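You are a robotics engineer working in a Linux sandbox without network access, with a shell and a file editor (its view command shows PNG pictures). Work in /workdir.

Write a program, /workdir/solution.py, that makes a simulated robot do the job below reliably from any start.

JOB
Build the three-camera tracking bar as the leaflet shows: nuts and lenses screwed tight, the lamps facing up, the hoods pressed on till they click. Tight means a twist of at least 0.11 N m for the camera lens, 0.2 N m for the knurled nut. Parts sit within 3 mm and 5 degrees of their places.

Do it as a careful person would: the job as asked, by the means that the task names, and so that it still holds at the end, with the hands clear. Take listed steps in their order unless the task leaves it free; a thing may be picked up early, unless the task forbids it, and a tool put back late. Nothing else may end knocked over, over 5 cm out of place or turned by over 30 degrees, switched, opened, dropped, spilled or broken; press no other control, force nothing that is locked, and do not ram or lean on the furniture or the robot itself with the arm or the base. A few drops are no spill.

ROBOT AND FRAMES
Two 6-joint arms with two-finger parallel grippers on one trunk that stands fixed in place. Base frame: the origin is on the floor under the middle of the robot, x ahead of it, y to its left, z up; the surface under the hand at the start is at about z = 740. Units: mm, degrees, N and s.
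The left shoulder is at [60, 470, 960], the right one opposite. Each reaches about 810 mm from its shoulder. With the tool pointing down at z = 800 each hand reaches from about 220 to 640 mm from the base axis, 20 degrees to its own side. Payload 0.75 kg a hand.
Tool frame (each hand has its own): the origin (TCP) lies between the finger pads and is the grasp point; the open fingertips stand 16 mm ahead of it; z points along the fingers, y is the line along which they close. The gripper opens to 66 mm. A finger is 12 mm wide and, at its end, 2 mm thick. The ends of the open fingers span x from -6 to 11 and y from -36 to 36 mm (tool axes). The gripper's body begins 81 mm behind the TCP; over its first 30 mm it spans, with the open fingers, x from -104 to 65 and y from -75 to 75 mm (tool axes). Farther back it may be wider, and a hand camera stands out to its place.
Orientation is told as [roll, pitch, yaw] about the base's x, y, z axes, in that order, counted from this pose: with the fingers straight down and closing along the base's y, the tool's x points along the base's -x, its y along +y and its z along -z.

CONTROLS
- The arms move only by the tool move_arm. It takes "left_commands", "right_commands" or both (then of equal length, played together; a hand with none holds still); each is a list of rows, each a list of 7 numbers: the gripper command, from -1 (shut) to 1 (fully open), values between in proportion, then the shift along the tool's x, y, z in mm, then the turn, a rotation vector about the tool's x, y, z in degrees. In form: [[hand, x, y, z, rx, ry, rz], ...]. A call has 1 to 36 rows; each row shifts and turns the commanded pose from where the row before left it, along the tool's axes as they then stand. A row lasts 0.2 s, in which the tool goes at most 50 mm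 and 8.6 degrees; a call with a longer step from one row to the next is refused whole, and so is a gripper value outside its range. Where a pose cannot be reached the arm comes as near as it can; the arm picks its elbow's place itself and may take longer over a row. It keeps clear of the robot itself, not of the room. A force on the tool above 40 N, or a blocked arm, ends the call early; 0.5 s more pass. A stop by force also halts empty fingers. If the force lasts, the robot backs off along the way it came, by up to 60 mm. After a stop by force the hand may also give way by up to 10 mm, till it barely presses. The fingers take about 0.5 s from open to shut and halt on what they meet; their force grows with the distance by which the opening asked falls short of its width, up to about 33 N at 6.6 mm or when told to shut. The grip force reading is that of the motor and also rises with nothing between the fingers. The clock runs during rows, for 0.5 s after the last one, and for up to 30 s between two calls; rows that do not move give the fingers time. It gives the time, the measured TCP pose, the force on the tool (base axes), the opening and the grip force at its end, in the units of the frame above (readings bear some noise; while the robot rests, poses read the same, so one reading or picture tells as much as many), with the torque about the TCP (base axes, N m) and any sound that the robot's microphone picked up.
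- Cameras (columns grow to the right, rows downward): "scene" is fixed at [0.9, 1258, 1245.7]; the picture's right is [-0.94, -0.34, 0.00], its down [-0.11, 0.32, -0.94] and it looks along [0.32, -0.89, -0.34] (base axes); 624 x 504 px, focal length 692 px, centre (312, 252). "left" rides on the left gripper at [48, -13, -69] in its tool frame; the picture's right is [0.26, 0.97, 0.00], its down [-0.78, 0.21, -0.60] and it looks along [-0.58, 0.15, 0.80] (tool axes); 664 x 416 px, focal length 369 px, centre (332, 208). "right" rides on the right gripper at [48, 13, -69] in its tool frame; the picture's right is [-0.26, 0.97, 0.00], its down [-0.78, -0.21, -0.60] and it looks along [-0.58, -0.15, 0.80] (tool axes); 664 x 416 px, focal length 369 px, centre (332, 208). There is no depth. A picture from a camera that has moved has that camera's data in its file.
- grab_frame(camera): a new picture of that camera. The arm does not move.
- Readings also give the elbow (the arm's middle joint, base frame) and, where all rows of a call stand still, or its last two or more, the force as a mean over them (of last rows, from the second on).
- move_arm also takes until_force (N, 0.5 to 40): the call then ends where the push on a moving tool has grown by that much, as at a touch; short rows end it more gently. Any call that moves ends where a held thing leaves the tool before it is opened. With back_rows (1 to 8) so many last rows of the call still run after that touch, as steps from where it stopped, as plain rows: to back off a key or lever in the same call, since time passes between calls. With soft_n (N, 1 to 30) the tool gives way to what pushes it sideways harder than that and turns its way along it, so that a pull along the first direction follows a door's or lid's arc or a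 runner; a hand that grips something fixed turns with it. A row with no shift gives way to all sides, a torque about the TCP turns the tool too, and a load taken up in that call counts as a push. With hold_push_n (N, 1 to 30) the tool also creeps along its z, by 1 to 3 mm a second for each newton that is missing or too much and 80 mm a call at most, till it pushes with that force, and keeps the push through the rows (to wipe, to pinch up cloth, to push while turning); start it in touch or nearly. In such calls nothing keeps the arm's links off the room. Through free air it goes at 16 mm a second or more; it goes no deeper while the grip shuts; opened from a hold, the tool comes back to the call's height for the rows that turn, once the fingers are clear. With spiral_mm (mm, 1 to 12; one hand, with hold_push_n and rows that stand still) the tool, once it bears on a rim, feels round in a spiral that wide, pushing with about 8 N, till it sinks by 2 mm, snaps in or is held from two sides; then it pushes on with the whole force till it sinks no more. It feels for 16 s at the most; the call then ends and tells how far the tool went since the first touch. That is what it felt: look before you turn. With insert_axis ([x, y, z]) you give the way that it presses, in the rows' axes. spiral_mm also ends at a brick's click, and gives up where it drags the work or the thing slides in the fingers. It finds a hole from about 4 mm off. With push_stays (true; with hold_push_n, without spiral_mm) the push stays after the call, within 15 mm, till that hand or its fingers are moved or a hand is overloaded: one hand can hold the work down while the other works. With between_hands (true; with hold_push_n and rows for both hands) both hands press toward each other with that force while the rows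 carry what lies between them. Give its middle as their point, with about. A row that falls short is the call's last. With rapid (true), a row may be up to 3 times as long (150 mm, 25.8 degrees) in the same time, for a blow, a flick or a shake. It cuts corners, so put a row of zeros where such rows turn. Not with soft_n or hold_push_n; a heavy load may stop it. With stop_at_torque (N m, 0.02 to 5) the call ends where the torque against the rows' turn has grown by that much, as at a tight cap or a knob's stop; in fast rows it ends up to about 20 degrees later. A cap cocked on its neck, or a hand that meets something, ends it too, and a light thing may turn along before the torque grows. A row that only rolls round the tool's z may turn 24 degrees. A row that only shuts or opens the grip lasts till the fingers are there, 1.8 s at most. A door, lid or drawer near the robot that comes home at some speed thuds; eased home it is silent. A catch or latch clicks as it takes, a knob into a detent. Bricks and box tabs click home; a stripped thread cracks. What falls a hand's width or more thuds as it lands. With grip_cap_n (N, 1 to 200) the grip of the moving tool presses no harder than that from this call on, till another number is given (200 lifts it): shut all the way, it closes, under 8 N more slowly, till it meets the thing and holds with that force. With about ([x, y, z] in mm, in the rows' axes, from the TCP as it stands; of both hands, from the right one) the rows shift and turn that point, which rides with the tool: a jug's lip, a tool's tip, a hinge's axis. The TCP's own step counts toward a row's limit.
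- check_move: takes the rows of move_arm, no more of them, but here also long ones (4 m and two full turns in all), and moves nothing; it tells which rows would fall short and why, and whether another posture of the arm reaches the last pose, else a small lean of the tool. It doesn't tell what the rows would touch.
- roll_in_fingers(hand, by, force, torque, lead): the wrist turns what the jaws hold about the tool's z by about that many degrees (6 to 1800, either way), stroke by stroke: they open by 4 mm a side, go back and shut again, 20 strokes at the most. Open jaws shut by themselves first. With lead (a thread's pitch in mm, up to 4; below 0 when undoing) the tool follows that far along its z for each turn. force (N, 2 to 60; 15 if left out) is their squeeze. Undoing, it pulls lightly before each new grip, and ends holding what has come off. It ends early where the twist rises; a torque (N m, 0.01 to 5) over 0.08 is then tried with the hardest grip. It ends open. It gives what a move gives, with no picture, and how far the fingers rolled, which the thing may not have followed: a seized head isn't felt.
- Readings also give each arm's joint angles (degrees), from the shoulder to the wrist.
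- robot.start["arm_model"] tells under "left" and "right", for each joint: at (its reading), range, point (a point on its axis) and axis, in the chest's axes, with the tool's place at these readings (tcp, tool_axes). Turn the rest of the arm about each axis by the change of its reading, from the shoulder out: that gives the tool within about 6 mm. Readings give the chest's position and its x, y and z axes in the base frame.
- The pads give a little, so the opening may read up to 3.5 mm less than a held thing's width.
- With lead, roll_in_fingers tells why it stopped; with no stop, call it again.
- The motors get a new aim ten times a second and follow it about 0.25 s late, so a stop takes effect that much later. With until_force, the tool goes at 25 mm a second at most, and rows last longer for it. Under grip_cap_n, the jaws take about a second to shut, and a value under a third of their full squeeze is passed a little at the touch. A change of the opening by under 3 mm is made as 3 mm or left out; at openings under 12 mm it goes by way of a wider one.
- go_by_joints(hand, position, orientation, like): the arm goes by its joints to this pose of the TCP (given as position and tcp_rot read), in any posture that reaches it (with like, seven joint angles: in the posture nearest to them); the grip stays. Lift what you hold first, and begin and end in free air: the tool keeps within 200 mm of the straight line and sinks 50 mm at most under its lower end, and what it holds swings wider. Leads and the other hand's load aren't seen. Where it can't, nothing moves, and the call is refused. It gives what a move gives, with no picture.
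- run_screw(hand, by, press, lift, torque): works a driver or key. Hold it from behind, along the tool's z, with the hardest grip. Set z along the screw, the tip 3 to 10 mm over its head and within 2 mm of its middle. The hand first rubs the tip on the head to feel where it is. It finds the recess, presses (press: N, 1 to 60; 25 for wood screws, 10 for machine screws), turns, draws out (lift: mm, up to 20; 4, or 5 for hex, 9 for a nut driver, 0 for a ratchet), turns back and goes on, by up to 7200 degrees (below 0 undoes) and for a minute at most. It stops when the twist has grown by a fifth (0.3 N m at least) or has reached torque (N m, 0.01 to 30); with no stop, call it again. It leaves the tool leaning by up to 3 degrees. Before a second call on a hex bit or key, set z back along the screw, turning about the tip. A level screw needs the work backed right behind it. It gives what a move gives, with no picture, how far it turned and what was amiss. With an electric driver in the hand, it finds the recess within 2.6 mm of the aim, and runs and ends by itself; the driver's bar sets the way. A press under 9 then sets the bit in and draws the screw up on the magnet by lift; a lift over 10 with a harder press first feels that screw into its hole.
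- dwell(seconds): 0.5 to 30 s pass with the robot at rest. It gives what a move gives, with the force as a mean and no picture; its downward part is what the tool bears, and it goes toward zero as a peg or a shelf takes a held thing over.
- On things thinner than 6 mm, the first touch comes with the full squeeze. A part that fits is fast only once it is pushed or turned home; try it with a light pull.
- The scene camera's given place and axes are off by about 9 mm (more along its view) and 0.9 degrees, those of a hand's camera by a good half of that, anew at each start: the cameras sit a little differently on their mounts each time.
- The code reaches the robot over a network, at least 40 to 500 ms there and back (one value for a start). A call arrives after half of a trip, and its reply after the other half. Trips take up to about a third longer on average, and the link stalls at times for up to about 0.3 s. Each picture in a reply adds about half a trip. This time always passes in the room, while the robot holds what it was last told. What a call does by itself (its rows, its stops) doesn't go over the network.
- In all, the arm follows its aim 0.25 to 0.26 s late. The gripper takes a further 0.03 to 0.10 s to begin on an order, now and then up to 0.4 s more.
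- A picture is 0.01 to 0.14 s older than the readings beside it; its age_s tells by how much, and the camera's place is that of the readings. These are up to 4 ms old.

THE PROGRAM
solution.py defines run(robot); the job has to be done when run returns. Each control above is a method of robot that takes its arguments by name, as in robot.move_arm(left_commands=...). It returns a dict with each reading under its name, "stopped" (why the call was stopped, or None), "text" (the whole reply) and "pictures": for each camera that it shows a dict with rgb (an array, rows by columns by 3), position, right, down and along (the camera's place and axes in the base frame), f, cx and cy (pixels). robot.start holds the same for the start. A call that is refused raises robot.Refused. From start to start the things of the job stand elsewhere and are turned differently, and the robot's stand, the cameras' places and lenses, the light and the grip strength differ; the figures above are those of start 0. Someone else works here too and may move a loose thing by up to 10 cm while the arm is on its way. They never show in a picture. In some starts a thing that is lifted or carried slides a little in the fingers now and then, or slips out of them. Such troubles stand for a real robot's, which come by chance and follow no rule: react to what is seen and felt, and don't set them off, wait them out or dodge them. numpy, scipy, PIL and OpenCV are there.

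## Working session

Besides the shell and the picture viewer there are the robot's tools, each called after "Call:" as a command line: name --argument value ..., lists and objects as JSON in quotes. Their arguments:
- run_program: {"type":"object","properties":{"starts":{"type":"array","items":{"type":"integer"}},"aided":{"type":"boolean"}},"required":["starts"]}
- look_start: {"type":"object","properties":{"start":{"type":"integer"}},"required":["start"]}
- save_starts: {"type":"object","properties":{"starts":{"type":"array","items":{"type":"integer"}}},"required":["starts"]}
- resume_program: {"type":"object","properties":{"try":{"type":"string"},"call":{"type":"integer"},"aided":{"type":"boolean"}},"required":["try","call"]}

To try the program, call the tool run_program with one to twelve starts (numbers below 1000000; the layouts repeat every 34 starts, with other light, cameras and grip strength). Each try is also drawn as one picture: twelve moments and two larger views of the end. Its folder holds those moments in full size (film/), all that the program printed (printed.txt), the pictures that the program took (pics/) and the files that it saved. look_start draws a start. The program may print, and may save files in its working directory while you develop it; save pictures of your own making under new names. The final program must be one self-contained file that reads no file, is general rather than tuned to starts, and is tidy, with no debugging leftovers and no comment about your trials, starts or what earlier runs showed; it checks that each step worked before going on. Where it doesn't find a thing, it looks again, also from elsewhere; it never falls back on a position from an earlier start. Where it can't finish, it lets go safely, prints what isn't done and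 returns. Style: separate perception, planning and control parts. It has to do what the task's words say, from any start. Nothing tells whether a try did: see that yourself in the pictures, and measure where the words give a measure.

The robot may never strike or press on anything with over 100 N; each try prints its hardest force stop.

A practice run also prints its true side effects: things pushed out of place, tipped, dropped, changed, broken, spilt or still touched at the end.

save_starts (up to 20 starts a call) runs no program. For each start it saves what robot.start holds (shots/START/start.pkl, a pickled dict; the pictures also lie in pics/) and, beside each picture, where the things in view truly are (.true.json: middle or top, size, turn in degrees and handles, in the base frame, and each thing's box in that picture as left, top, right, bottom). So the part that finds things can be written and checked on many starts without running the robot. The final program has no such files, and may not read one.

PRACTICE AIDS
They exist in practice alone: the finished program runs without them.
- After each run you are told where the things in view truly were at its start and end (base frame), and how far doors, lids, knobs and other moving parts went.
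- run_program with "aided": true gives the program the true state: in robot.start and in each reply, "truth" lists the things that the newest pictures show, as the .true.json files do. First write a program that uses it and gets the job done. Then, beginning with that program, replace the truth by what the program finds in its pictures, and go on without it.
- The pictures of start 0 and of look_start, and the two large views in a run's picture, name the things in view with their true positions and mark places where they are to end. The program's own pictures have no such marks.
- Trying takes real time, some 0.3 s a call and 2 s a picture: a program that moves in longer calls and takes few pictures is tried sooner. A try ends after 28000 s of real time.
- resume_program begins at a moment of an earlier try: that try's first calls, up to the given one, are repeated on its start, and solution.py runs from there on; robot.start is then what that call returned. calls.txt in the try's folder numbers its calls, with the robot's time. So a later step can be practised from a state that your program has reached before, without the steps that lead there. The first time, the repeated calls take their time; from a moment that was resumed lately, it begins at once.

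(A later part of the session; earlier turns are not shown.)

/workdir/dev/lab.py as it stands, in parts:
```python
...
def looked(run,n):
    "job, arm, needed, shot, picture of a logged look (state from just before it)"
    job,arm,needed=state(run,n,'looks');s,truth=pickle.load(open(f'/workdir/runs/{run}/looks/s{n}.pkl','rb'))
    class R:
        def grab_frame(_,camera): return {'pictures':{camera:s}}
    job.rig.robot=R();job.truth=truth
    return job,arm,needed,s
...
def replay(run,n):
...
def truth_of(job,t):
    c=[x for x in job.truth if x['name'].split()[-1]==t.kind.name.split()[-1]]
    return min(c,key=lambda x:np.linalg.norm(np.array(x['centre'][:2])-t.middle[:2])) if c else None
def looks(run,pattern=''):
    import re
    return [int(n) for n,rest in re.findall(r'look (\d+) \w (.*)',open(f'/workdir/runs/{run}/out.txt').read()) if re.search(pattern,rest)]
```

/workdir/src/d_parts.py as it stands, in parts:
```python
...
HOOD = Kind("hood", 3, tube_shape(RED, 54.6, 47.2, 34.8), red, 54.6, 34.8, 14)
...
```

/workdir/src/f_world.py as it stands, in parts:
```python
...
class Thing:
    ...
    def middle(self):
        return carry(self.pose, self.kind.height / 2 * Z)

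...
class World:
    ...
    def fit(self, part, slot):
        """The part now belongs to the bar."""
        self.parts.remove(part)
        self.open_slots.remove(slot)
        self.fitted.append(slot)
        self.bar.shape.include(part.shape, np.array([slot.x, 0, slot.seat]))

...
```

```bash
cd /workdir && cat src/i_skills.py dev/hooks.py
```

```text
from h_arm import *
# ======================================================================================
# Control: handling the parts, checked by sight and touch
# ======================================================================================

STROKE = 160.0           # of the wrist, either way, when screwing
CARRYING_SHIFT = 24.0    # in one row


class Skills:
    def __init__(self, rig, world, planner):
        self.rig, self.world, self.planner = rig, world, planner
        self.grasp = None            # of the part that is carried

    # Seeing

    @property
    def holder(self):
        return next((arm for arm in self.rig.arms if arm.load), None)

    def look(self, arm, *needed):
        """Brings the world up to date from a picture, which has to show the needed things."""
        self.check_load()
        picture, holder = arm.look(), self.holder
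        load = holder and holder.load
        if load:
            load.pose = holder.pose @ holder.held
            if holder is arm or load in needed:
                self.measure_load(holder, picture, 0.6 if holder is arm else 3)
        self.world.notice(picture, load)
        for thing in needed:
            if not (thing.fresh and thing in self.world.things):
                if thing in self.world.things and thing is not load:
                    self.world.lose(thing)
                raise Setback(f"the {thing.kind.name} is not seen where it should be")

    def measure_load(self, arm, picture, play):
        """Finds how the part sits in the fingers, in which it may have slid or swung; play is the doubt across them."""
        part, tool, fits = arm.load, arm.pose, []
        hiders = self.world.in_front(picture, part)
        for mm, degrees, slide in ((2.5, 5, 0), (6, 15, 10)):
            fits.append(sight(picture, part.shape, part.pose, spread((mm, play, mm), (1, degrees, 1)),
                              tool[:3, :3], slide, hiders))
            if fits[-1].support > 0.85:
                break
        fit = max(fits, key=lambda fit: fit.support)
        part.fresh = fit.support > GOOD_SUPPORT
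        if part.fresh:
            part.pose, arm.held = fit.pose, inverse(tool) @ fit.pose

    def check_load(self):
        arm = self.holder
        if arm and arm.opening < self.grasp.width - 8:
            part, arm.load = arm.load, None
            self.world.lose(part.at(arm.pose @ arm.held))
            raise Setback(f"the {part.kind.name} has slipped out of the fingers")

    # Getting about

    def travel(self, arm, goal):
        self.park(arm.other)
        self.go(arm, goal)

    def park(self, arm):
        if np.linalg.norm(arm.pose[:3, 3] - rest_pose(arm)[:3, 3]) > 40:
            self.go(arm, rest_pose(arm))

    def go(self, arm, goal):
        joints = arm.posture(goal)
        if joints is None:
            raise Setback("a pose is out of reach")
        spheres = hand_spheres(arm, arm.opening if arm.load else max(arm.grip, arm.opening))
        if arm.load:
            spheres = np.vstack([spheres, part_spheres(arm.load, arm.held)])
        postures = self.planner.route(arm, goal, joints, spheres, arm.load)
        path = arm.line(arm.joints, arm.calibration.tool(postures[0])) if (postures[0] != arm.joints).any() else []
        for start, end in zip(postures, postures[1:]):
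            path += arm.arc(start, end, CARRYING_SHIFT if arm.load else ROW_SHIFT)
        if rows_between(arm.calibration.tool(path[-1]), goal) > 0.02:
            path += arm.line(path[-1], goal, speed=25)
        arm.follow(path)
        self.check_load()

    def view(self, arm, tool):
        arm.grip = FULL_OPENING
        self.travel(arm, tool)
        self.look(arm)

    # Taking and leaving

    def take(self, grasp):
        """Closes the fingers on a thing, and returns its pose in the tool frame."""
        arm, planned, name = grasp.arm, grasp.planned, grasp.thing.kind.name
        arm.grip = min(FULL_OPENING, grasp.opening + 10)
        self.travel(arm, planned @ shift(z=-STAND_OFF))
        self.look(arm, grasp.thing)
        tool = grasp.tool()
        if (rows_between(planned, tool, 20, 15) > 1 or arm.chain.stretch(tool) > MAX_STRETCH + 10
                or self.planner.room(tool, hand_spheres(arm, grasp.opening), grasp.thing) < 0.5):
            raise Setback(f"the {name} lies otherwise than planned for")
        arm.grip = grasp.opening
        over = moved(tool, max(0.0, 6.5 - grasp.tip) * Z)
        path = arm.line(arm.joints, tool @ shift(z=8 - STAND_OFF), speed=10)
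        arm.follow(path + arm.line(path[-1], over, speed=10))
        arm.settle(over, 1.2, 4)
        arm.sink(tool, 3, 2)
        held = grasp.held_from(arm.pose)
        arm.close()
        if not -5 < arm.opening - grasp.width < 3 + abs(grasp.twist) / 2:
            self.let_go(arm)
            raise Setback(f"the fingers did not close on the {name} as they should")
        return held

    def make(self, move):
        grasp, arm = move.grasp, move.grasp.arm
        held = self.take(grasp)
        if move.drags:
            return self.drag(arm, grasp.thing, held, move.tool @ grasp.held)
        arm.load, arm.held, self.grasp = grasp.thing, held, grasp
        arm.glide(moved(arm.pose, 30 * Z), speed=15)
        if move.slot:
            return self.insert(arm, move.slot, move.tool[:3, :3])
        return self.put_down(arm, move.tool)

    def let_go(self, arm):
        arm.relax()
        arm.open_to(max(arm.opening + 16, 46))
        if arm.load:
            arm.load.pose, arm.load = arm.pose @ arm.held, None
        arm.glide(arm.pose @ shift(z=-STAND_OFF), speed=20)

    def put_down(self, arm, tool):
        """Sets the part on the table under this pose, where a light push also lays it flat."""
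        part = arm.load
        spot = part.at(tool @ arm.held).middle
        self.travel(arm, moved(tool, 25 * Z))
        self.look(arm)
        tool = resting_tool(part, arm.held, tool[:3, :3], spot)
        if not self.planner.is_free(part.at(tool @ arm.held), 3):
            raise Setback(f"the place for the {part.kind.name} is not free")
        arm.glide(tool, speed=5, free=False)
        arm.press(3)
        self.let_go(arm)
        part.pose = part.settled()
        self.look(arm)

    def drag(self, arm, thing, held, goal):
        arm.haul(goal @ inverse(held))
        self.world.place(thing, arm.pose @ held)
        self.let_go(arm)
        self.look(arm)

    # Fitting

    def insert(self, arm, slot, rotation):
        """Brings the part over its slot by sight, lowers it in, and lets go once it is seen to be in.

        The cover hides the chassis from the hand that holds it, so the other hand watches.
        """
        part, bar, watcher = arm.load, self.world.bar, arm

        def tool(height):
            return slot.tool(bar, arm.held, rotation, height)

        if part.kind.long:
            watcher = arm.other
            self.go(watcher, self.planner.watching_view(watcher))
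            self.look(watcher, bar)
        self.go(arm, tool(slot.approach))
        for _ in range(4):
            self.align(arm, watcher, slot, tool)
            self.lower(arm, slot, tool)
            self.look(watcher, bar, part)
            if slot.holds(bar, part):
                self.let_go(arm)
                return self.look(watcher, bar, part)
            arm.relax()
            arm.glide(moved(arm.pose, max(8, slot.entry + 14 - slot.height_of(bar, part)) * Z), speed=6)
        raise Setback(f"the {part.kind.name} does not go in")

    def align(self, arm, watcher, slot, tool):
        """Brings the part to a little over its entry, till a picture shows it there."""
        part, bar = arm.load, self.world.bar
        spheres = hand_spheres(arm, self.grasp.opening)
        for attempt in range(4):
            self.look(watcher, bar, part)
            goal = tool(slot.entry + 7)
            if arm.posture(goal) is None or self.planner.room(tool(slot.landing), spheres[spheres[:, 2] < 8], part) < 0:
                raise Setback(f"the {part.kind.name} sits too askew in the fingers")
            gap = np.abs(carry(goal @ arm.held, part.shape.points) - carry(part.pose, part.shape.points)).max(0)
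            if attempt and gap[:2].max() < 1.5 and gap[2] < 5:
                return
            arm.settle(goal, 0.8)

    def lower(self, arm, slot, tool):
        """Lowers the part, in short strides past its entry and then to its landing, and wiggles it if it is held up."""
        for height, stride in ((max(slot.entry - 4, slot.landing), 3), (slot.landing, 10)):
            radii = [1.5, 2.5]
            while not arm.sink(tool(height), stride, 4):
                if not radii:
                    return
                arm.wiggle(tool(height), 3, radii.pop(0), 200 if arm.load.kind.long else 40)
        arm.press(4)

    def fasten(self, part, slot):
        """Screws or presses home a part that rests in its slot, with the hand upright over it."""
        arm, bar = self.planner.server(slot), self.world.bar
        over = slot.pose(bar, slot.grip + 42)[:3, 3]
        arm.grip = min(FULL_OPENING, part.kind.width + 20)
        self.travel(arm, frame(hand_axes(bearing(arm, over)), over))
        self.look(arm, bar, part)
        if np.linalg.norm(part.middle[:2] - slot.pose(bar)[:2, 3]) > 8:
            slot.turned = 0.0
        if not slot.holds(bar, part):
            raise Setback(f"the {part.kind.name} does not rest in its place")
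        self.descend(arm, self.upright_over(arm, part, slot, 0 if slot.turns else PAD_MIDDLE), 30 if part.kind is HOOD else 24)
        if slot.turns:
            self.screw(arm, part, slot)
        else:
            self.click(arm, part, slot)
        self.let_go(arm)
        part.pose = moved(part.pose, (slot.seat - slot.height_of(bar, part)) * Z)
        self.look(arm, bar, part)
        if slot.height_of(bar, part) > slot.seat + 3:
            raise Setback(f"the {part.kind.name} is not home")

    def descend(self, arm, tool, height):
        """Takes the open fingers down round a part, once they are well centred at that height over it."""
        arm.settle(moved(tool, height * Z), 1.5, 4)
        if np.linalg.norm(arm.gap(tool)[:2]) < 3.5:
            arm.glide(tool, speed=6)
        if np.linalg.norm(arm.gap(tool)[:3]) > 7:
            arm.glide(moved(arm.pose, 30 * Z), speed=10)
            raise Setback("the open fingers did not get down round the part")

    def upright_over(self, arm, part, slot, pad):
        """The tool's pose, upright and rolled as it is now, with the part's axis at that x between the pads."""
        rotation = turn_between(arm.pose[:3, 2], -Z) @ arm.pose[:3, :3]
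        return frame(rotation, (*part.middle[:2], TABLE + slot.grip)) @ shift(x=-pad)

    def grip_upright(self, arm, part, slot, pad, force):
        """Closes the fingers on a part in its slot."""
        arm.settle(self.upright_over(arm, part, slot, pad), 0.8, 3)
        arm.close(force)
        if abs(arm.opening - part.kind.width + 1) > 3:
            raise Setback(f"the fingers did not close on the {part.kind.name} as they should")

    def click(self, arm, part, slot):
        self.grip_upright(arm, part, slot, PAD_MIDDLE, FULL_GRIP)
        for force in (8, 15, 21, 27, 32):
            if not self.rig.clicked:
                arm.press(force)
        if not self.rig.clicked:
            raise Setback(f"the {part.kind.name} did not click")

    def screw(self, arm, part, slot):
        """Runs the part down in light strokes, feels on for where it binds, and tightens it.

        The wrist's own friction changes with its angle, so the tightening is first gone through with the hand open.
        """
        opening, friction, bound = arm.grip, None, slot.turned > 0
        for stroke in range(int(2 * slot.turns) + 12):
            free = 360 * (slot.turns - slot.turned)
            light = free > 20 and not bound
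            arm.roll_to(-STROKE)
            if bound and friction is None:
                friction = np.array(list(self.twists(arm)))
                arm.roll_to(-STROKE)
            if (bound or stroke % 3 == 0) and not (self.world.confirm(arm.look(), part) and part.fresh):
                raise Setback(f"the {part.kind.name} is not seen on the bar")
            self.grip_upright(arm, part, slot, *((1.5, 20) if light else (PAD_MIDDLE, FULL_GRIP)))
            arm.press(3)
            twist = 0.0
            if bound:
                twist = self.tighten(arm, slot, friction)
                bound = twist > 0.5 * slot.twist + 0.03
            elif light:
                bound = arm.roll_to(min(STROKE, free - STROKE), 16, stop_at_torque=0.12)
            else:
                self.feel_on(arm)
                bound = True
            slot.turned += (arm.roll + STROKE) / 360
            if twist > 1.2 * slot.twist:
                if slot.turned > 0.8 * slot.turns:
                    return
                self.undo(arm, part, slot, opening)
                raise Setback(f"the {part.kind.name} got tight too soon")
            arm.relax()
            arm.open_to(opening)
        raise Setback(f"the {part.kind.name} does not get tight")

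    def feel_on(self, arm):
        """Rolls on in steps till the twist rises or the fingers begin to slide off."""
        width, place = arm.opening, arm.pose[:3, 3]
        for angle in range(12, 170, 12):
            if (arm.roll_to(angle - STROKE) or arm.twist > 0.27 or arm.opening < width - 2
                    or np.linalg.norm(arm.pose[:2, 3] - place[:2]) > 4):
                return

    def undo(self, arm, part, slot, opening):
        """Backs a part off its thread again."""
        for _ in range(int(slot.turned * 180 / STROKE + 1.2)):
            arm.relax()
            arm.open_to(opening)
            arm.roll_to(STROKE)
            self.grip_upright(arm, part, slot, PAD_MIDDLE, FULL_GRIP)
            arm.roll_to(-STROKE, 16)
        slot.turned = 0.0

    def twists(self, arm):
        """Rolls on from the start of a stroke in small steps, and gives the twist after each."""
        for angle in range(4, 37, 4):
            if arm.roll_to(angle - STROKE):
                return
            yield arm.twist

    def tighten(self, arm, slot, friction):
        """Turns on till the twist is well over what is asked or the grip gives. Returns the twist reached."""
        width, twists = arm.opening, [0.0, 0.0, 0.0]
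        for twist, idle in zip(self.twists(arm), friction):
            twists.append(twist - idle)
            if np.mean(twists[-3:]) > 1.4 * slot.twist + 0.04 or arm.opening < width - 2:
                break
        return np.convolve(twists, np.ones(3) / 3, "valid").max()

    def recover(self, arm):
        """Gets a hand clear after a setback. A part that it carries stays in it."""
        if arm.load:
            self.check_load()
            arm.relax()
        elif arm.grip == 0:
            self.let_go(arm)
# ---- development hooks (not part of the final program) ----
import pickle as _pk, time as _time, traceback as _tb, os as _os
np.set_printoptions(precision=1,suppress=True,linewidth=220)
class _D: f=None;n=0;t=0;truth=[];pic=0;job=None;reply=None;t0=_time.time()
def say(*a):
    _D.f=_D.f or open('out.txt','w');print(*a,file=_D.f,flush=True)
class _Robot:
    def __init__(s,r): s.r=r;s.start=r.start;s.Refused=r.Refused
    def __getattr__(s,n):
        def f(**k):
            _D.n+=1;r=getattr(s.r,n)(**k);_D.t=r.get('t',_D.t)
            if n=='grab_frame': _D.truth=r.get('truth') or [];_os.makedirs('looks',exist_ok=True);_pk.dump((r['pictures'][k['camera']],_D.truth),open(f'looks/s{_D.n}.pkl','wb'))
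            else: _D.reply=r
            h=[l for l in r['text'].split('\n') if l.startswith('heard')]
            h+=[l[:200] for l in r['text'].split('\n') if 'out of reach' in l]
            if h or r.get('stopped'): say('      !!',_D.n,h,(r.get('stopped') or '')[:100])
            return r
        return f
def _tr(thing):
    k=thing.kind.name.split()[-1];c=[t for t in _D.truth if t['name'].split()[-1]==k]
    if not c or thing.pose is None: return None
    return min(c,key=lambda t:np.linalg.norm(np.array(t['centre'][:2])-thing.middle[:2]))
def _desc(thing):
    if thing.pose is None: return thing.kind.name+' lost'
    t=_tr(thing);s=f"{thing.kind.name.split()[-1]}{'' if thing.fresh else '(stale)'} s{getattr(thing,'support',0):.2f} {thing.middle} y{heading(thing.pose[:3,2 if thing.lying else 0]):.1f} t{thing.tilt:.1f}"
    return s+(f" |T {t['centre']} y{t['yaw']} t{t['tilt']}" if t else '')
def _snap(pic,tag,things):
    _D.pic+=1;im=(255*(pic.colour[...,::-1]*.72).clip(0,1)**.7).astype('uint8').copy();back=inverse(pic.pose)
    for th in things:
        if th.pose is None: continue
        e=Edges(pic,th.shape,back@th.pose,[(s,back@p) for s,p in _D.job.world.in_front(pic,th)])
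        for p in e.pixels: cv2.circle(im,tuple(np.round(p*16).astype(int)),8,(0,255,255) if th.fresh else (255,0,255),-1,cv2.LINE_AA,4)
    cv2.putText(im,f'{_D.n} {tag}',(4,16),0,.55,(255,0,0),2);cv2.imwrite(f'd{_D.n:04d}.jpg',im)
def _wrap(cls,name,before=None,after=None):
    old=getattr(cls,name)
    def new(s,*a,**k):
        if before: before(s,*a,**k)
        r=old(s,*a,**k)
        if after: after(s,r,*a,**k)
        return r
    setattr(cls,name,new)
_notice=World.notice
def _n(w,pic,held=None):
    before=list(w.things);_notice(w,pic,held);_D.last=pic
    for t in before:
        if t not in w.things: say('    - gone',_desc(t))
    for t in w.things:
        if t not in before: say('    + new',_desc(t))
World.notice=_n
_sight=sight
def sight(picture,shape,guess,*a,**k):
    f=_sight(picture,shape,guess,*a,**k);_D.fits.append((f.pose,f.support));return f
_D.fits=[]
_look=Skills.look
def _l(s,arm,*needed):
    _D.fits=[];_D.last=None;_os.makedirs('looks',exist_ok=True);v,s.planner.views=s.planner.views,[]
    with open(f'looks/{_D.n+1}.pkl','wb') as f: _P(f).dump((_D.job,arm,needed))
    s.planner.views=v
    try: _look(s,arm,*needed)
    finally:
        if _D.last is not None:
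            for t in s.world.things:
                t.support=next((v for p,v in _D.fits if p is t.pose),0)
            H=s.holder;shown=list(dict.fromkeys([*needed,*([arm.load] if arm.load else [])]))
            say(f'    look {_D.n} {arm.side[0]}',' ; '.join(map(_desc,shown)))
            b=s.world.bar
            for t in shown:
                if t is not b and b in shown and b.pose is not None:
                    r=inverse(b.pose)@t.pose;T,B=_tr(t),_tr(b);x=''
                    if T and B:
                        d=np.array(T['centre'])-B['centre'];x=f"T {b.pose[:3,:3].T[:2,:2]@d[:2]} {T['foot_top_z'][0]-740}"
                    say('         rel',r[:3,3],f'tilt {angle_between(r[:3,2],Z):.1f} yaw {wrap(heading(r[:3,0]),t.kind.period or 1e-3):.2f}',x,*(['held',H.held[:3,3],f'open {H.opening}'] if H and t is H.load else []))
            _snap(_D.last,_tb.extract_stack()[-2].name,s.world.things)
Skills.look=_l
def _force(a): return np.array(_D.reply[a.side+'_ft_force'])
_wrap(Skills,'make',lambda s,m:say(f'  MOVE {m.grasp.arm.side} {m.grasp.thing.kind.name} {m.grasp.thing.middle} lean {m.grasp.lean} twist {m.grasp.twist} yaw {heading(m.grasp.planned[:3,1])-90:.0f} ->',('slot',m.slot.x) if m.slot else 'drag' if m.drags else 'down',m.grasp.thing.at(m.tool@m.grasp.held).middle,f'yaw {heading(m.tool[:3,1])-90:.0f}'))
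_wrap(Skills,'take',after=lambda s,r,g:say('    taken open',g.arm.opening,'off',step_of(inverse(g.tool())@g.arm.pose)[:3],'F',_force(g.arm)))
_wrap(Skills,'fasten',lambda s,p,slot:say('  FASTEN',p.kind.name,slot.x))
def _h(a):
    b=_D.job.world.bar
    return (inverse(b.pose)@a.pose@(a.held if a.load else np.eye(4)))[:3,3] if b.pose is not None else ''
_wrap(Arm,'press',lambda a,f:setattr(_D,'h',_h(a)),lambda a,r,f:say(f'      press {f}',_D.h,'->',_h(a),'F',_force(a)))
_wrap(Arm,'wiggle',after=lambda a,r,g,f,rad,l:say(f'      wiggle {rad} ->',_h(a),'F',_force(a)))
def _sk(a,*x): _D.tr=[_h(a)]
_wrap(Arm,'sink',_sk,lambda a,r,g,st,f:(say(f'      sink {r}',*_D.tr,'F',_force(a)),setattr(_D,'tr',None)))
_D.tr=None
_wrap(Arm,'ease_to',after=lambda a,*x:_D.tr is not None and _D.tr.append(_h(a)))
_J=open('joints.txt','w')
def _send(a,r,steps,aim,**k):
    st=[f.name for f in _tb.extract_stack() if f.name not in('new','_send','send','play','follow','run','_run','build','<module>','_l')][-3:]
    _J.write(f"{_D.n} {a.side[0]} {'.'.join(st):32s} n{len(steps)} q {np.array2string(np.degrees(a.joints),precision=2)} lead {np.array2string(np.degrees(aim-a.joints),precision=2)} p {a.pose[:3,3]} F {_force(a)} o {a.opening}\n");_J.flush()
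_wrap(Arm,'send',after=_send)
_wrap(Arm,'settle',lambda a,*x,**k:setattr(_D,'n0',_D.n),lambda a,r,g,*x,**k:say(f'      settle {_D.n-_D.n0} calls',a.pose[:3,3]-g[:3,3]))
def _r(a,r,angle,*x,**k):
    if angle>0: say(f'      stroke {a.roll:.0f} stop {r} twist {a.twist:.2f}',_h(a),'F',_force(a),a.opening)
    elif angle>-STROKE: _D.tw.append((round(float(a.twist),2),a.opening))
_D.tw=[]
_wrap(Arm,'roll_to',after=_r)
_wrap(Skills,'tighten',lambda *a:setattr(_D,'tw',[]),lambda s,r,a,slot,fr:say(f'      tighten {r:.2f} idle',np.array2string(fr,precision=2),'net',[round(x[0]-y,2) for x,y in zip(_D.tw,fr.tolist())],[x[1] for x in _D.tw],_h(a)))
_wrap(Arm,'close',lambda a,*x:setattr(_D,'h',_h(a)),lambda a,r,*x:x and say('      close',_D.h,'->',_h(a),a.opening))
_SHARED={k.name:k for k in (CHASSIS,COVER,*SMALL_KINDS)};_SHARED.update({k.name+'.s':k.shape for k in list(_SHARED.values())})
class _P(_pk.Pickler):
    def persistent_id(s,o):
        if isinstance(o,_Robot): return 'robot'
        if isinstance(o,type) and globals().get(o.__name__) is o and o.__module__==Job.__module__: return 'class '+o.__name__
        return next((k for k,v in _SHARED.items() if v is o),None) if isinstance(o,(Kind,Shape)) else None
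def _adv(job,slots):
    say(f'== call {_D.n} t {_D.t:.0f} real {_time.time()-_D.t0:.0f} step {slots[0].kind.name} x{len(slots)} missing',[k.name for k in job.world.missing()])
    _os.makedirs('state',exist_ok=True)
    with open(f'state/{_D.n}.pkl','wb') as f: _P(f).dump(job)
    if _D.n>GUARD[2] or _time.time()-_D.t0>GUARD[3] or _os.path.exists('/workdir/STOP') or slots[0].kind.name==GUARD[4]: raise _Abort
_wrap(Job,'advance',_adv)
class _Abort(BaseException): pass
_D.sb=0;_D.row=0
def _rec(j):
    say('  SETBACK',_tb.format_exc().strip().split('\n')[-1][:200]);_D.sb+=1;_D.row+=1
    if _D.sb>=GUARD[0] or _D.row>=GUARD[1]: raise _Abort
_wrap(Job,'recover',_rec)
_wrap(Job,'record',lambda *a:setattr(_D,'row',0))
def _cal(j,r):
    for a in j.rig.arms: say('cal',a.side,len(a.calibration.finger_fits),[(f.count,round(f.support,2),p) for _,f,p in a.calibration.sightings],np.degrees(a.calibration.offsets),a.calibration.values[6:9])
_wrap(Job,'calibrate',after=_cal)
_run=run
def run(robot):
    robot=_Robot(robot)
    try:
        if RESUME:
            class U(_pk.Unpickler):
                def persistent_load(s,k): return robot if k=='robot' else globals()[k[6:]] if k.startswith('class ') else _SHARED[k]
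            job=U(open(f'/workdir/runs/{RESUME[0]}/state/{RESUME[1]}.pkl','rb')).load();_D.job=job;_D.n=int(RESUME[1])
            for a,b in zip(sum(job.steps,[]),sum(leaflet(),[])): a.__dict__.update({**b.__dict__,'turned':a.turned})
            Job.__init__=lambda s,r:setattr(s,'__dict__',job.__dict__);Job.calibrate=lambda s:None
        else: _wrap(Job,'__init__',after=lambda j,r,x:setattr(_D,'job',j))
        _run(robot)
    except _Abort: say('ABORT');print('dev abort')
    except BaseException:
        say(_tb.format_exc());raise
    finally: say(f'END calls {_D.n} t {_D.t:.0f} real {_time.time()-_D.t0:.0f}')
```

```bash
cd /workdir && for r in runs/034_*; do echo $r $(grep -c '  look ' $r/out.txt) $(tail -1 $r/out.txt); done
cat > dev/m1.py <<'E'
"regression: replay every STEP-th look; report errors, losses, flips and wrong things vs truth"
from lab import *
pat,step=sys.argv[1],int(sys.argv[2]);runs=sys.argv[3:];cnt=0;T0=time.process_time();slow=[]
for run in runs:
    for n in looks(run,pat)[::step]:
        j0,*_=looked(run,n);b=[(t.kind.name,t.middle.round(),round(t.tilt)) for t in j0.world.things]
        t0=time.process_time();job,arm,needed,s,err,fits=replay(run,n);dt=time.process_time()-t0;cnt+=1
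        if dt>2.5: slow.append((run[-2:],n,round(dt,1)))
        w=job.world;msg=[]
        if err: msg.append('ERR '+err)
        if len(w.things)<len(b): msg.append('LOST '+str([x[0] for x in b if not any(t.kind.name==x[0] and np.linalg.norm(t.middle-x[1])<20 for t in w.things)]))
        for t in w.parts:
            T=truth_of(job,t)
            if t.fresh and t.fit is not None and T:
                d=np.linalg.norm(t.middle-T['centre']);e=abs(t.tilt-T['tilt'])
                if t.kind is HOOD: e=min(e,abs(180-e))
                if d>14 or e>12: msg.append(f"BAD {t.kind.name} d{d:.0f} tilt {t.tilt:.0f}/{T['tilt']} sup {t.fit.support:.2f} dist {t.fit.distance:.0f}")
        if msg: print(run[4:],n,msg,flush=True)
print(cnt,'looks',round((time.process_time()-T0)/cnt,2),'s each; slow',slow)
E
cd dev && (timeout 560 python m1.py '' 2 034_start39 034_start50 > /tmp/a.txt 2>&1 & timeout 560 python m1.py '' 2 034_start52 034_start64 > /tmp/b.txt 2>&1; wait; cat /tmp/a.txt /tmp/b.txt)
```

```text
runs/034_start34 182 END calls 1050 t 2487 real 3352
runs/034_start39 256 END calls 1429 t 2920 real 4347
runs/034_start41 133 END calls 1048 t 1995 real 3165
runs/034_start45 132 END calls 1003 t 1985 real 3175
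runs/034_start48 211 END calls 1393 t 2614 real 4002
runs/034_start50 146 END calls 1139 t 2053 real 3337
runs/034_start51 152 END calls 1121 t 2412 real 3634
runs/034_start52 151 END calls 1103 t 2289 real 3516
runs/034_start60 66 END calls 566 t 1264 real 1984
runs/034_start64 131 END calls 1048 t 2027 real 3258
runs/034_start65 163 END calls 1180 t 2345 real 3585
runs/034_start67 34 END calls 189 t 396 real 551
start39 433 ['ERR the nut is not seen where it should be', "LOST ['nut']"]
start39 458 ['BAD nut d17 tilt 0/0 sup 0.86 dist 313']
start39 483 ['ERR the nut is not seen where it should be', "LOST ['nut']"]
start39 525 ['ERR the nut is not seen where it should be', "LOST ['nut']"]
start39 848 ['ERR the lens is not seen where it should be']
start39 966 ['ERR the lamp ring is not seen where it should be']
start39 1180 ['ERR the hood is not seen where it should be', "LOST ['hood']"]
start39 1269 ['BAD hood d38 tilt 1/12 sup 0.89 dist 61']
start50 745 ["LOST ['camera']"]
201 looks 0.48 s each; slow []
start64 909 ["LOST ['lamp ring', 'lens']"]
142 looks 0.45 s each; slow []
```

```bash
cd /workdir && for x in "39 433" "39 483" "39 525" "39 848" "39 966" "39 1180" "39 1269" "50 745" "64 909"; do set -- $x; echo "--- $x"; grep -B4 -A3 "look $2 " runs/034_start$1/out.txt | cut -c1-230; done; cat dev/k10.py dev/k4.py
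```

```text
--- 39 433
      stroke -29 stop True twist -0.11 [85.  10.4 62.2] F [-1.4  1.4  2.1] 0.0
  SETBACK <run_path>.Setback: the nut is not seen on the bar
== call 431 t 875 real 1388 step nut x1 missing []
  FASTEN nut 80.0
    look 433 l chassis s0.92 [434.   37.8 745.8] y90.7 t1.2 |T [439.0, 55.0, 770.0] y-90.0 t0 ; nut(stale) s0.96 [442.  118.3 793.5] y33.1 t0.1 |T [438.0, 135.0, 792.0] y-83.0 t0
         rel [80.4 -9.8 46.9] tilt 1.2 yaw -0.00 T [80.   0.1] 44.0
  SETBACK <run_path>.Setback: the nut is not seen where it should be
== call 433 t 883 real 1399 step nut x1 missing ['nut']
--- 39 483
    + new nut s0.00 [429.2 127.8 798.6] y91.2 t0.1 |T [438.0, 135.0, 792.0] y-83.0 t0
    look 480 r 
== call 480 t 994 real 1535 step nut x1 missing []
  MOVE left nut [429.2 127.8 798.6] lean 0 twist 0 yaw -44 -> ('slot', 80.0) [431.8 117.4 797.4] yaw 0
    look 483 l nut(stale) s0.92 [429.2 127.8 798.6] y91.2 t0.1 |T [438.0, 135.0, 792.0] y-83.0 t0
  SETBACK <run_path>.Setback: the nut is not seen where it should be
== call 483 t 1004 real 1546 step nut x1 missing ['nut']
    - gone lens(stale) s0.00 [299.8 289.  753.6] y-179.5 t90.0 |T [306.0, 287.0, 754.0] y-180.0 t90
--- 39 525
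    + new nut s0.00 [429.8 128.5 798.4] y94.3 t0.0 |T [438.0, 135.0, 792.0] y-83.0 t0
    look 522 r 
== call 522 t 1098 real 1704 step nut x1 missing []
  MOVE left nut [429.8 128.5 798.4] lean 0 twist 0 yaw -56 -> ('slot', 80.0) [433.7 119.  797.7] yaw -0
    look 525 l nut(stale) s0.92 [429.8 128.5 798.4] y94.3 t0.0 |T [438.0, 135.0, 792.0] y-83.0 t0
  SETBACK <run_path>.Setback: the nut is not seen where it should be
== call 525 t 1108 real 1721 step nut x1 missing ['nut']
    look 527 l 
--- 39 848
    look 846 l 
== call 846 t 1751 real 2625 step lens x1 missing []
  MOVE left lens [637.1 146.8 753.3] lean 40 twist 15 yaw -72 -> drag [584.8 176.1 753.3] yaw -72
    + new lens s0.00 [617.8 157.3 750.5] y-42.3 t90.1 |T [636.0, 148.0, 754.0] y-131.0 t90
    look 848 l lens(stale) s0.00 [637.1 146.8 753.3] y-86.6 t89.6 |T [636.0, 148.0, 754.0] y-131.0 t90
  SETBACK <run_path>.Setback: the lens is not seen where it should be
== call 848 t 1756 real 2630 step lens x1 missing []
  MOVE left lens [617.8 157.3 750.5] lean 30 twist 0 yaw -42 -> down [553.9 240.  753.6] yaw 80
--- 39 966
== call 963 t 1989 real 2985 step lamp ring x3 missing []
  MOVE right lamp ring [ 310.5 -234.   745.5] lean 0 twist 0 yaw 46 -> down [298.9 -20.  745.1] yaw 60
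    - gone ring(stale) s0.00 [ 310.5 -234.   745.5] y1.1 t0.0 |T [315.0, -216.0, 745.0] y109.0 t0
    + new ring s0.00 [ 312.4 -215.   745. ] y-3.0 t0.1 |T [315.0, -216.0, 745.0] y109.0 t0
    look 966 r ring(stale) s0.00 [ 310.5 -234.   745.5] y1.1 t0.0 |T [315.0, -216.0, 745.0] y109.0 t0
  SETBACK <run_path>.Setback: the lamp ring is not seen where it should be
== call 966 t 2001 real 2999 step lamp ring x3 missing []
  MOVE right lamp ring [ 312.4 -215.   745. ] lean 0 twist 0 yaw 57 -> down [298.9 -20.  745.1] yaw 60
--- 39 1180
      close [  4.3 -10.7  72.4] -> [-2.6 -2.3 75. ] 37.9
  SETBACK <run_path>.Setback: the fingers did not close on the hood as they should
== call 1178 t 2402 real 3596 step hood x2 missing []
  FASTEN hood 0.0
    look 1180 l chassis s0.84 [440.2  44.2 746.6] y89.8 t0.5 |T [447.0, 42.0, 770.0] y-91.0 t0 ; hood(stale) s0.98 [439.5  43.6 803.6] y-0.5 t0.5 |T [439.0, 37.0, 808.0] y-145.0 t13
         rel [-0.4  1.2 47.1] tilt 0.1 yaw -0.00 T [-5.  8.] 43.0
  SETBACK <run_path>.Setback: the hood is not seen where it should be
== call 1180 t 2405 real 3602 step hood x2 missing ['hood']
--- 39 1269
    look 1261 r hood s1.00 [ 610.4 -319.5  755.7] y-21.5 t0.5 |T [612.0, -323.0, 758.0] y130.0 t0
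      settle 3 calls [-0.5 -0.6 -1.3]
      sink True [-364.2 -170.2   32.1] F [ 3.7  1.6 -6. ]
    taken open 53.1 off [-0.1 -1.6  0.8] F [4.4 0.4 0. ]
    look 1269 r chassis s0.97 [440.2  47.  746.5] y89.7 t0.6 |T [447.0, 42.0, 770.0] y-91.0 t0 ; hood s0.89 [436.9  43.5 845. ] y16.0 t0.7 |T [439.0, 39.0, 807.0] y-145.0 t12
         rel [-3.3  2.4 88.7] tilt 0.7 yaw 0.00 T [-3.  8.] 43.0 held [12.8  0.3 34.5] open 53.1
      !! 1271 ['heard: snap'] 
      settle 5 calls [3.3 3.6 8.8]
--- 50 745
    taken open 26.6 off [0.3 0.6 0.3] F [-4.1  1.5  1.7]
    look 739 l lens s0.97 [541.5 298.6 793.2] y20.0 t24.3 |T [537.0, 303.0, 795.0] y-161.0 t25
      press 3 [ 339.6 -111.7    5.2] -> [ 339.5 -112.     4.9] F [-0.2  1.8  5.6]
    - gone camera(stale) s0.00 [728.2 369.1 758.2] y8.7 t0.0 |T [426.0, 113.0, 769.0] y-177.0 t0
    look 745 l 
== call 745 t 1353 real 2261 step lens x1 missing []
  MOVE left lens [528.2 295.3 755.5] lean 0 twist 0 yaw -25 -> ('slot', 160.0) [429.8 111.7 800.8] yaw -0
    look 747 l lens s0.92 [525.7 296.9 756. ] y19.7 t0.3 |T [523.0, 299.0, 757.0] y-161.0 t0
--- 64 909
      sink False [-159.5   -0.2   47.8] [-159.4   -0.2   47.8] [-159.4   -0.3   47.9] F [-7.5 -7.4  9.5]
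      wiggle 2.5 -> [-159.5   -0.9   48.2] F [-1.4 -1.2  8.6]
      sink False [-159.5   -0.9   48.2] [-159.4   -1.    48.2] F [-5.2 -5.  10.1]
    - gone lens(stale) s0.00 [ 755.4 -120.5  753.5] y-2.2 t90.0 |T [439.0, -122.0, 798.0] y41.0 t0
    look 909 r chassis s0.96 [440.5  39.9 746.7] y90.4 t0.9 |T [436.0, 38.0, 770.0] y-89.0 t0 ; ring s0.87 [ 444.4 -119.5  791.7] y14.9 t1.8 |T [440.0, -121.0, 793.0] y38.0 t1
         rel [-159.8   -2.1   46.6] tilt 1.0 yaw 0.00 T [-159.    -2.9] 47.0 held [ 6.2  0.1 18.8] open 41.0
    look 913 r chassis s0.98 [439.2  39.5 745.9] y90.6 t1.2 |T [436.0, 38.0, 770.0] y-89.0 t0 ; ring s0.97 [ 440.9 -119.9  790.6] y20.0 t0.1 |T [439.0, -122.0, 789.0] y38.0 t0
         rel [-159.7    0.8   46. ] tilt 1.1 yaw 0.00 T [-160.    -1.3] 44.0
from lab import *
ims=[]
for a in sys.argv[1:]:
    run,n=a.split(':');job,arm,needed,s,err,fits=replay(run,int(n))
    pic=Picture(s,arm.pose@arm.calibration.mount,finger_hulls(arm.pose,arm.opening))
    s=dict(s,rgb=(255*(pic.colour*.8).clip(0,1)**.7).astype('uint8'))
    overlay(s,pic,[(t.shape,t.pose,job.world.in_front(pic,t)) for t in job.world.things],'/tmp/o.png',1);ims.append(cv2.imread('/tmp/o.png'))
    print(n,err,[(t.kind.name,round(t.fit.support,2),int(t.fit.count),round(t.fit.share,2)) for t in job.world.things if t.fit])
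if len(ims)%2: ims.append(ims[0]*0)
cv2.imwrite('/workdir/view/m.png',np.vstack([np.hstack(ims[i:i+2]) for i in range(0,len(ims),2)]))
from lab import *
ims=[]
for a in sys.argv[1:]:
    run,n=a.split(':');job,arm,needed,s,err,fits=replay(run,int(n))
    part=needed[-1] if needed else arm.load;pic=Picture(s,arm.pose@arm.calibration.mount,finger_hulls(arm.pose,arm.opening))
    c=pic.pixels_of(part.middle).round().astype(int);x=max(0,c[0]-80);y=max(0,c[1]-90)
    s=dict(s,rgb=(255*(pic.colour*1.1).clip(0,1)**.7).astype('uint8'))
    overlay(s,pic,[(part.shape,part.pose,job.world.in_front(pic,part))],'/tmp/o.png',4,(x,y,x+160,y+180));ims.append(cv2.imread('/tmp/o.png'))
cv2.imwrite('/workdir/view/m.png',np.hstack(ims))
```

```bash
cd /workdir/dev && (timeout 570 python m1.py '' 1 034_start67 034_start41 034_start45 034_start51 > /tmp/a.txt 2>&1 & timeout 570 python m1.py '' 1 034_start60 034_start65 034_start48 > /tmp/b.txt 2>&1; wait; cat /tmp/a.txt /tmp/b.txt | cut -c1-200)
```

```text
start67 104 ['BAD cover d55 tilt 0/0 sup 0.95 dist 192']
start67 116 ['BAD cover d56 tilt 0/0 sup 0.94 dist 214']
start67 118 ['BAD cover d52 tilt 0/0 sup 0.68 dist 244']
start67 166 ['BAD cover d51 tilt 0/0 sup 0.91 dist 168']
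start67 172 ['BAD cover d46 tilt 0/0 sup 0.90 dist 159']
start67 188 ['BAD cover d52 tilt 0/0 sup 0.85 dist 177']
start41 137 ["LOST ['lens']"]
start45 434 ['ERR the lens is not seen where it should be', "LOST ['lens']"]
start51 420 ['ERR the nut is not seen where it should be', "LOST ['chassis', 'nut']"]
start51 438 ['ERR the nut is not seen where it should be', "LOST ['lens', 'nut']"]
start51 604 ['ERR the lens is not seen where it should be', "LOST ['lens']"]
451 looks 0.49 s each; slow []
start60 509 ['ERR the nut is not seen where it should be', "LOST ['nut']"]
start60 548 ['ERR the chassis is not seen where it should be', "LOST ['chassis']"]
start65 27 ['BAD nut d17 tilt 0/0 sup 0.85 dist 309']
start65 81 ['BAD camera d17 tilt 0/0 sup 0.82 dist 232', 'BAD lens d17 tilt 90/90 sup 0.86 dist 227']
start65 106 ['BAD camera d16 tilt 0/0 sup 0.93 dist 107']
start65 117 ['BAD camera d16 tilt 0/0 sup 0.97 dist 109', 'BAD lens d17 tilt 90/90 sup 0.90 dist 124', 'BAD camera d19 tilt 0/0 sup 0.81 dist 203']
start65 119 ['BAD lens d14 tilt 90/90 sup 0.92 dist 177', 'BAD camera d14 tilt 0/0 sup 0.97 dist 114']
start65 158 ['BAD camera d19 tilt 0/0 sup 0.86 dist 111']
start65 176 ['ERR the camera is not seen where it should be']
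start65 209 ['BAD lens d18 tilt 90/90 sup 0.99 dist 105']
start65 216 ['BAD cover d15 tilt 0/0 sup 0.96 dist 206', 'BAD camera d18 tilt 0/0 sup 0.76 dist 199', 'BAD nut d17 tilt 0/0 sup 0.87 dist 142', 'BAD lens d18 tilt 90/90 sup 0.96 dist 65']
start65 222 ['BAD cover d14 tilt 0/0 sup 0.92 dist 216', 'BAD camera d20 tilt 0/0 sup 0.68 dist 208', 'BAD lens d19 tilt 90/90 sup 0.99 dist 103']
start65 224 ['BAD camera d15 tilt 0/0 sup 0.97 dist 112', 'BAD lens d17 tilt 90/90 sup 0.96 dist 204']
start65 233 ['BAD camera d16 tilt 0/0 sup 0.99 dist 108', 'BAD lens d16 tilt 90/90 sup 0.93 dist 151']
start65 235 ['BAD camera d16 tilt 0/0 sup 0.99 dist 114']
start65 259 ['BAD cover d14 tilt 0/0 sup 0.93 dist 214']
start65 279 ['BAD lens d17 tilt 90/90 sup 0.94 dist 184']
start65 289 ['BAD nut d15 tilt 0/0 sup 0.86 dist 152']
start65 453 ['BAD nut d15 tilt 0/0 sup 0.87 dist 119', 'BAD lens d17 tilt 90/90 sup 0.77 dist 155']
start65 678 ['BAD lens d15 tilt 90/90 sup 0.96 dist 193']
start65 684 ['BAD lens d16 tilt 90/90 sup 0.93 dist 214']
start65 686 ['BAD lens d15 tilt 0/0 sup 0.92 dist 113', 'BAD lens d17 tilt 90/90 sup 0.90 dist 219']
start65 770 ['BAD lens d16 tilt 90/90 sup 0.75 dist 135']
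start65 773 ['BAD lens d18 tilt 90/90 sup 0.99 dist 108']
start65 782 ['BAD lens d15 tilt 24/24 sup 1.00 dist 71']
start65 788 ['BAD lens d15 tilt 0/0 sup 0.99 dist 100']
start65 790 ['BAD lens d17 tilt 0/0 sup 0.88 dist 115']
start48 100 ["LOST ['camera', 'lamp ring']"]
start48 124 ["LOST ['chassis']"]
start48 149 ['ERR the camera is not seen where it should be']
start48 180 ["LOST ['chassis']"]
start48 265 ["LOST ['camera']"]
start48 308 ['ERR the camera is not seen where it should be', "LOST ['camera']"]
start48 310 ['ERR the camera is not seen where it should be']
start48 314 ['BAD camera d13 tilt 90/18 sup 0.77 dist 101']
start48 696 ['ERR the lens is not seen where it should be']
start48 839 ['ERR the chassis is not seen where it should be', "LOST ['chassis']"]
440 looks 0.46 s each; slow []
```

```bash
cd /workdir && for x in "51 420" "51 438" "51 604" "45 434" "41 137" "48 100" "48 124" "48 180" "48 839" "60 548"; do set -- $x; echo "--- $x"; grep -B2 -A2 "look $2 " runs/034_start$1/out.txt | cut -c1-220 | grep -v '^==' ; done; cd dev; python k10.py 034_start67:104 034_start67:166 034_start48:124 034_start48:180 034_start51:420 034_start48:839
```

```text
--- 51 420
  FASTEN nut 80.0
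    - gone nut(stale) s0.98 [432.7  32.3 793.5] y15.7 t0.3 |T [461.0, 53.0, 792.0] y-13.0 t0
    look 420 l chassis s0.96 [502.8 123.4 747. ] y59.1 t0.7 |T [502.0, 122.0, 770.0] y59.0 t0 ; nut(stale) s0.98 [432.7  32.3 793.5] y15.7 t0.3 |T [461.0, 53.0, 792.0] y-13.0 t0
         rel [-114.2   13.8   45.8] tilt 0.9 yaw 0.00 T [-80.3  -0.2] 44.0
  SETBACK <run_path>.Setback: the nut is not seen where it should be
--- 51 438
    - gone lens(stale) s0.00 [603.2 283.4 754.8] y-115.5 t89.9 |T [718.0, 413.0, 754.0] y-137.0 t90
    - gone nut(stale) s0.00 [539.2 190.3 796.4] y58.9 t0.0 |T [425.0, 206.0, 792.0] y124.0 t0
    look 438 l nut(stale) s0.00 [539.2 190.3 796.4] y58.9 t0.0 |T [425.0, 206.0, 792.0] y124.0 t0
  SETBACK <run_path>.Setback: the nut is not seen where it should be
--- 51 604
  MOVE left lens [368.2 577.6 751.5] lean -30 twist 0 yaw -257 -> down [396.6 460.  759.6] yaw -60
    - gone lens(stale) s0.00 [368.2 577.6 751.5] y103.4 t90.0 |T [373.0, 322.0, 754.0] y-92.0 t90
    look 604 l lens(stale) s0.00 [368.2 577.6 751.5] y103.4 t90.0 |T [373.0, 322.0, 754.0] y-92.0 t90
  SETBACK <run_path>.Setback: the lens is not seen where it should be
--- 45 434
  MOVE left lens [441.6 370.1 753.8] lean -30 twist 0 yaw -149 -> down [261.6  40.  759.6] yaw -100
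    look 434 l lens(stale) s0.00 [441.6 370.1 753.8] y-149.1 t89.9 |T [453.0, 369.0, 754.0] y-149.0 t90
  SETBACK <run_path>.Setback: the lens is not seen where it should be
--- 41 137
  MOVE left camera [492.8 358.5 758. ] lean 0 twist 0 yaw 9 -> ('slot', 0.0) [446.7  39.  770.7] yaw -2
    - gone lens(stale) s0.96 [536.2 265.6 753.6] y142.9 t90.1 |T [529.0, 215.0, 754.0] y-57.0 t90
    look 137 l camera s0.89 [493.  356.7 760. ] y9.3 t0.2 |T [493.0, 358.0, 758.0] y99.0 t0
      settle 0 calls [0.8 0.4 1.8]
      sink True [320.2 -40.4  33.8] [320.  -39.3  30.9] F [-3.3  1.1  1.4]
--- 48 100
    taken open 33.0 off [ 1.6  0.7 -0.6] F [ 5.1  6.9 -1. ]
    - gone ring(stale) s0.00 [ 460.6 -242.   741.1] y5.4 t0.1 |T [451.0, -320.0, 745.0] y-12.0 t0
    look 100 r camera s0.99 [ 483.  -335.2  784.7] y19.6 t2.5 |T [483.0, -338.0, 784.0] y109.0 t2
      press 3 [-299.5   80.8   10. ] -> [-299.6   80.5   10.1] F [ 0.7 -0.2  9.1]
    - gone camera(stale) s0.99 [ 484.8 -336.   758.5] y20.1 t0.0 |T [483.0, -339.0, 764.0] y109.0 t18
--- 48 124
      press 3 [438.9 133.5   5.6] -> [439.5 134.9   3.3] F [-3.   0.5 10.4]
    - gone chassis lost
    look 124 l 
    + new chassis s0.00 [553.6 -32.8 747. ] y92.2 t0.1 |T [556.0, -36.0, 770.0] y-88.0 t0
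--- 48 180
    taken open 40.6 off [ 0.2 -0.1  0.2] F [-5.1 -2.7  1.5]
    - gone chassis lost
    look 180 r 
    + new chassis s0.96 [469.8 -48.1 747.2] y76.9 t0.2 |T [472.0, -51.0, 770.0] y-103.0 t0
--- 48 839
  FASTEN lens 0.0
    look 839 r chassis lost ; lens s0.90 [417.6 -46.  801.6] y-75.8 t0.5 |T [418.0, -48.0, 801.0] y105.0 t0
  SETBACK <run_path>.Setback: the chassis is not seen where it should be
--- 60 548
      press 3 [-81.   14.8  63.5] -> [-80.9  14.7  63.4] F [ 1.  -0.4  6. ]
      tighten 0.36 idle [0.13 0.07 0.13 0.07 0.1  0.09 0.14 0.09 0.11] net [0.29, 0.36, 0.41] [25.3, 25.3, 25.5] [-81.2  14.2  63.2]
    look 548 r chassis lost ; nut s0.94 [ 417.7 -111.9  793.6] y90.0 t0.0 |T [418.0, -114.0, 792.0] y37.0 t0
  SETBACK <run_path>.Setback: the chassis is not seen where it should be
104 None [('chassis', 0.9, 198, np.float64(0.28)), ('cover', 0.95, 162, np.float64(0.4))]
166 None [('chassis', 0.87, 307, np.float64(0.39)), ('cover', 0.91, 31, np.float64(0.11)), ('camera', 0.99, 78, np.float64(0.8))]
124 None [('lens', 0.79, 89, np.float64(1.0)), ('lens', 0.83, 148, np.float64(1.0))]
180 None [('lamp ring', 0.91, 72, np.float64(0.56)), ('lamp ring', 0.84, 110, np.float64(0.91))]
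420 the nut is not seen where it should be []
839 the chassis is not seen where it should be [('lens', 0.9, 141, np.float64(1.0))]
```

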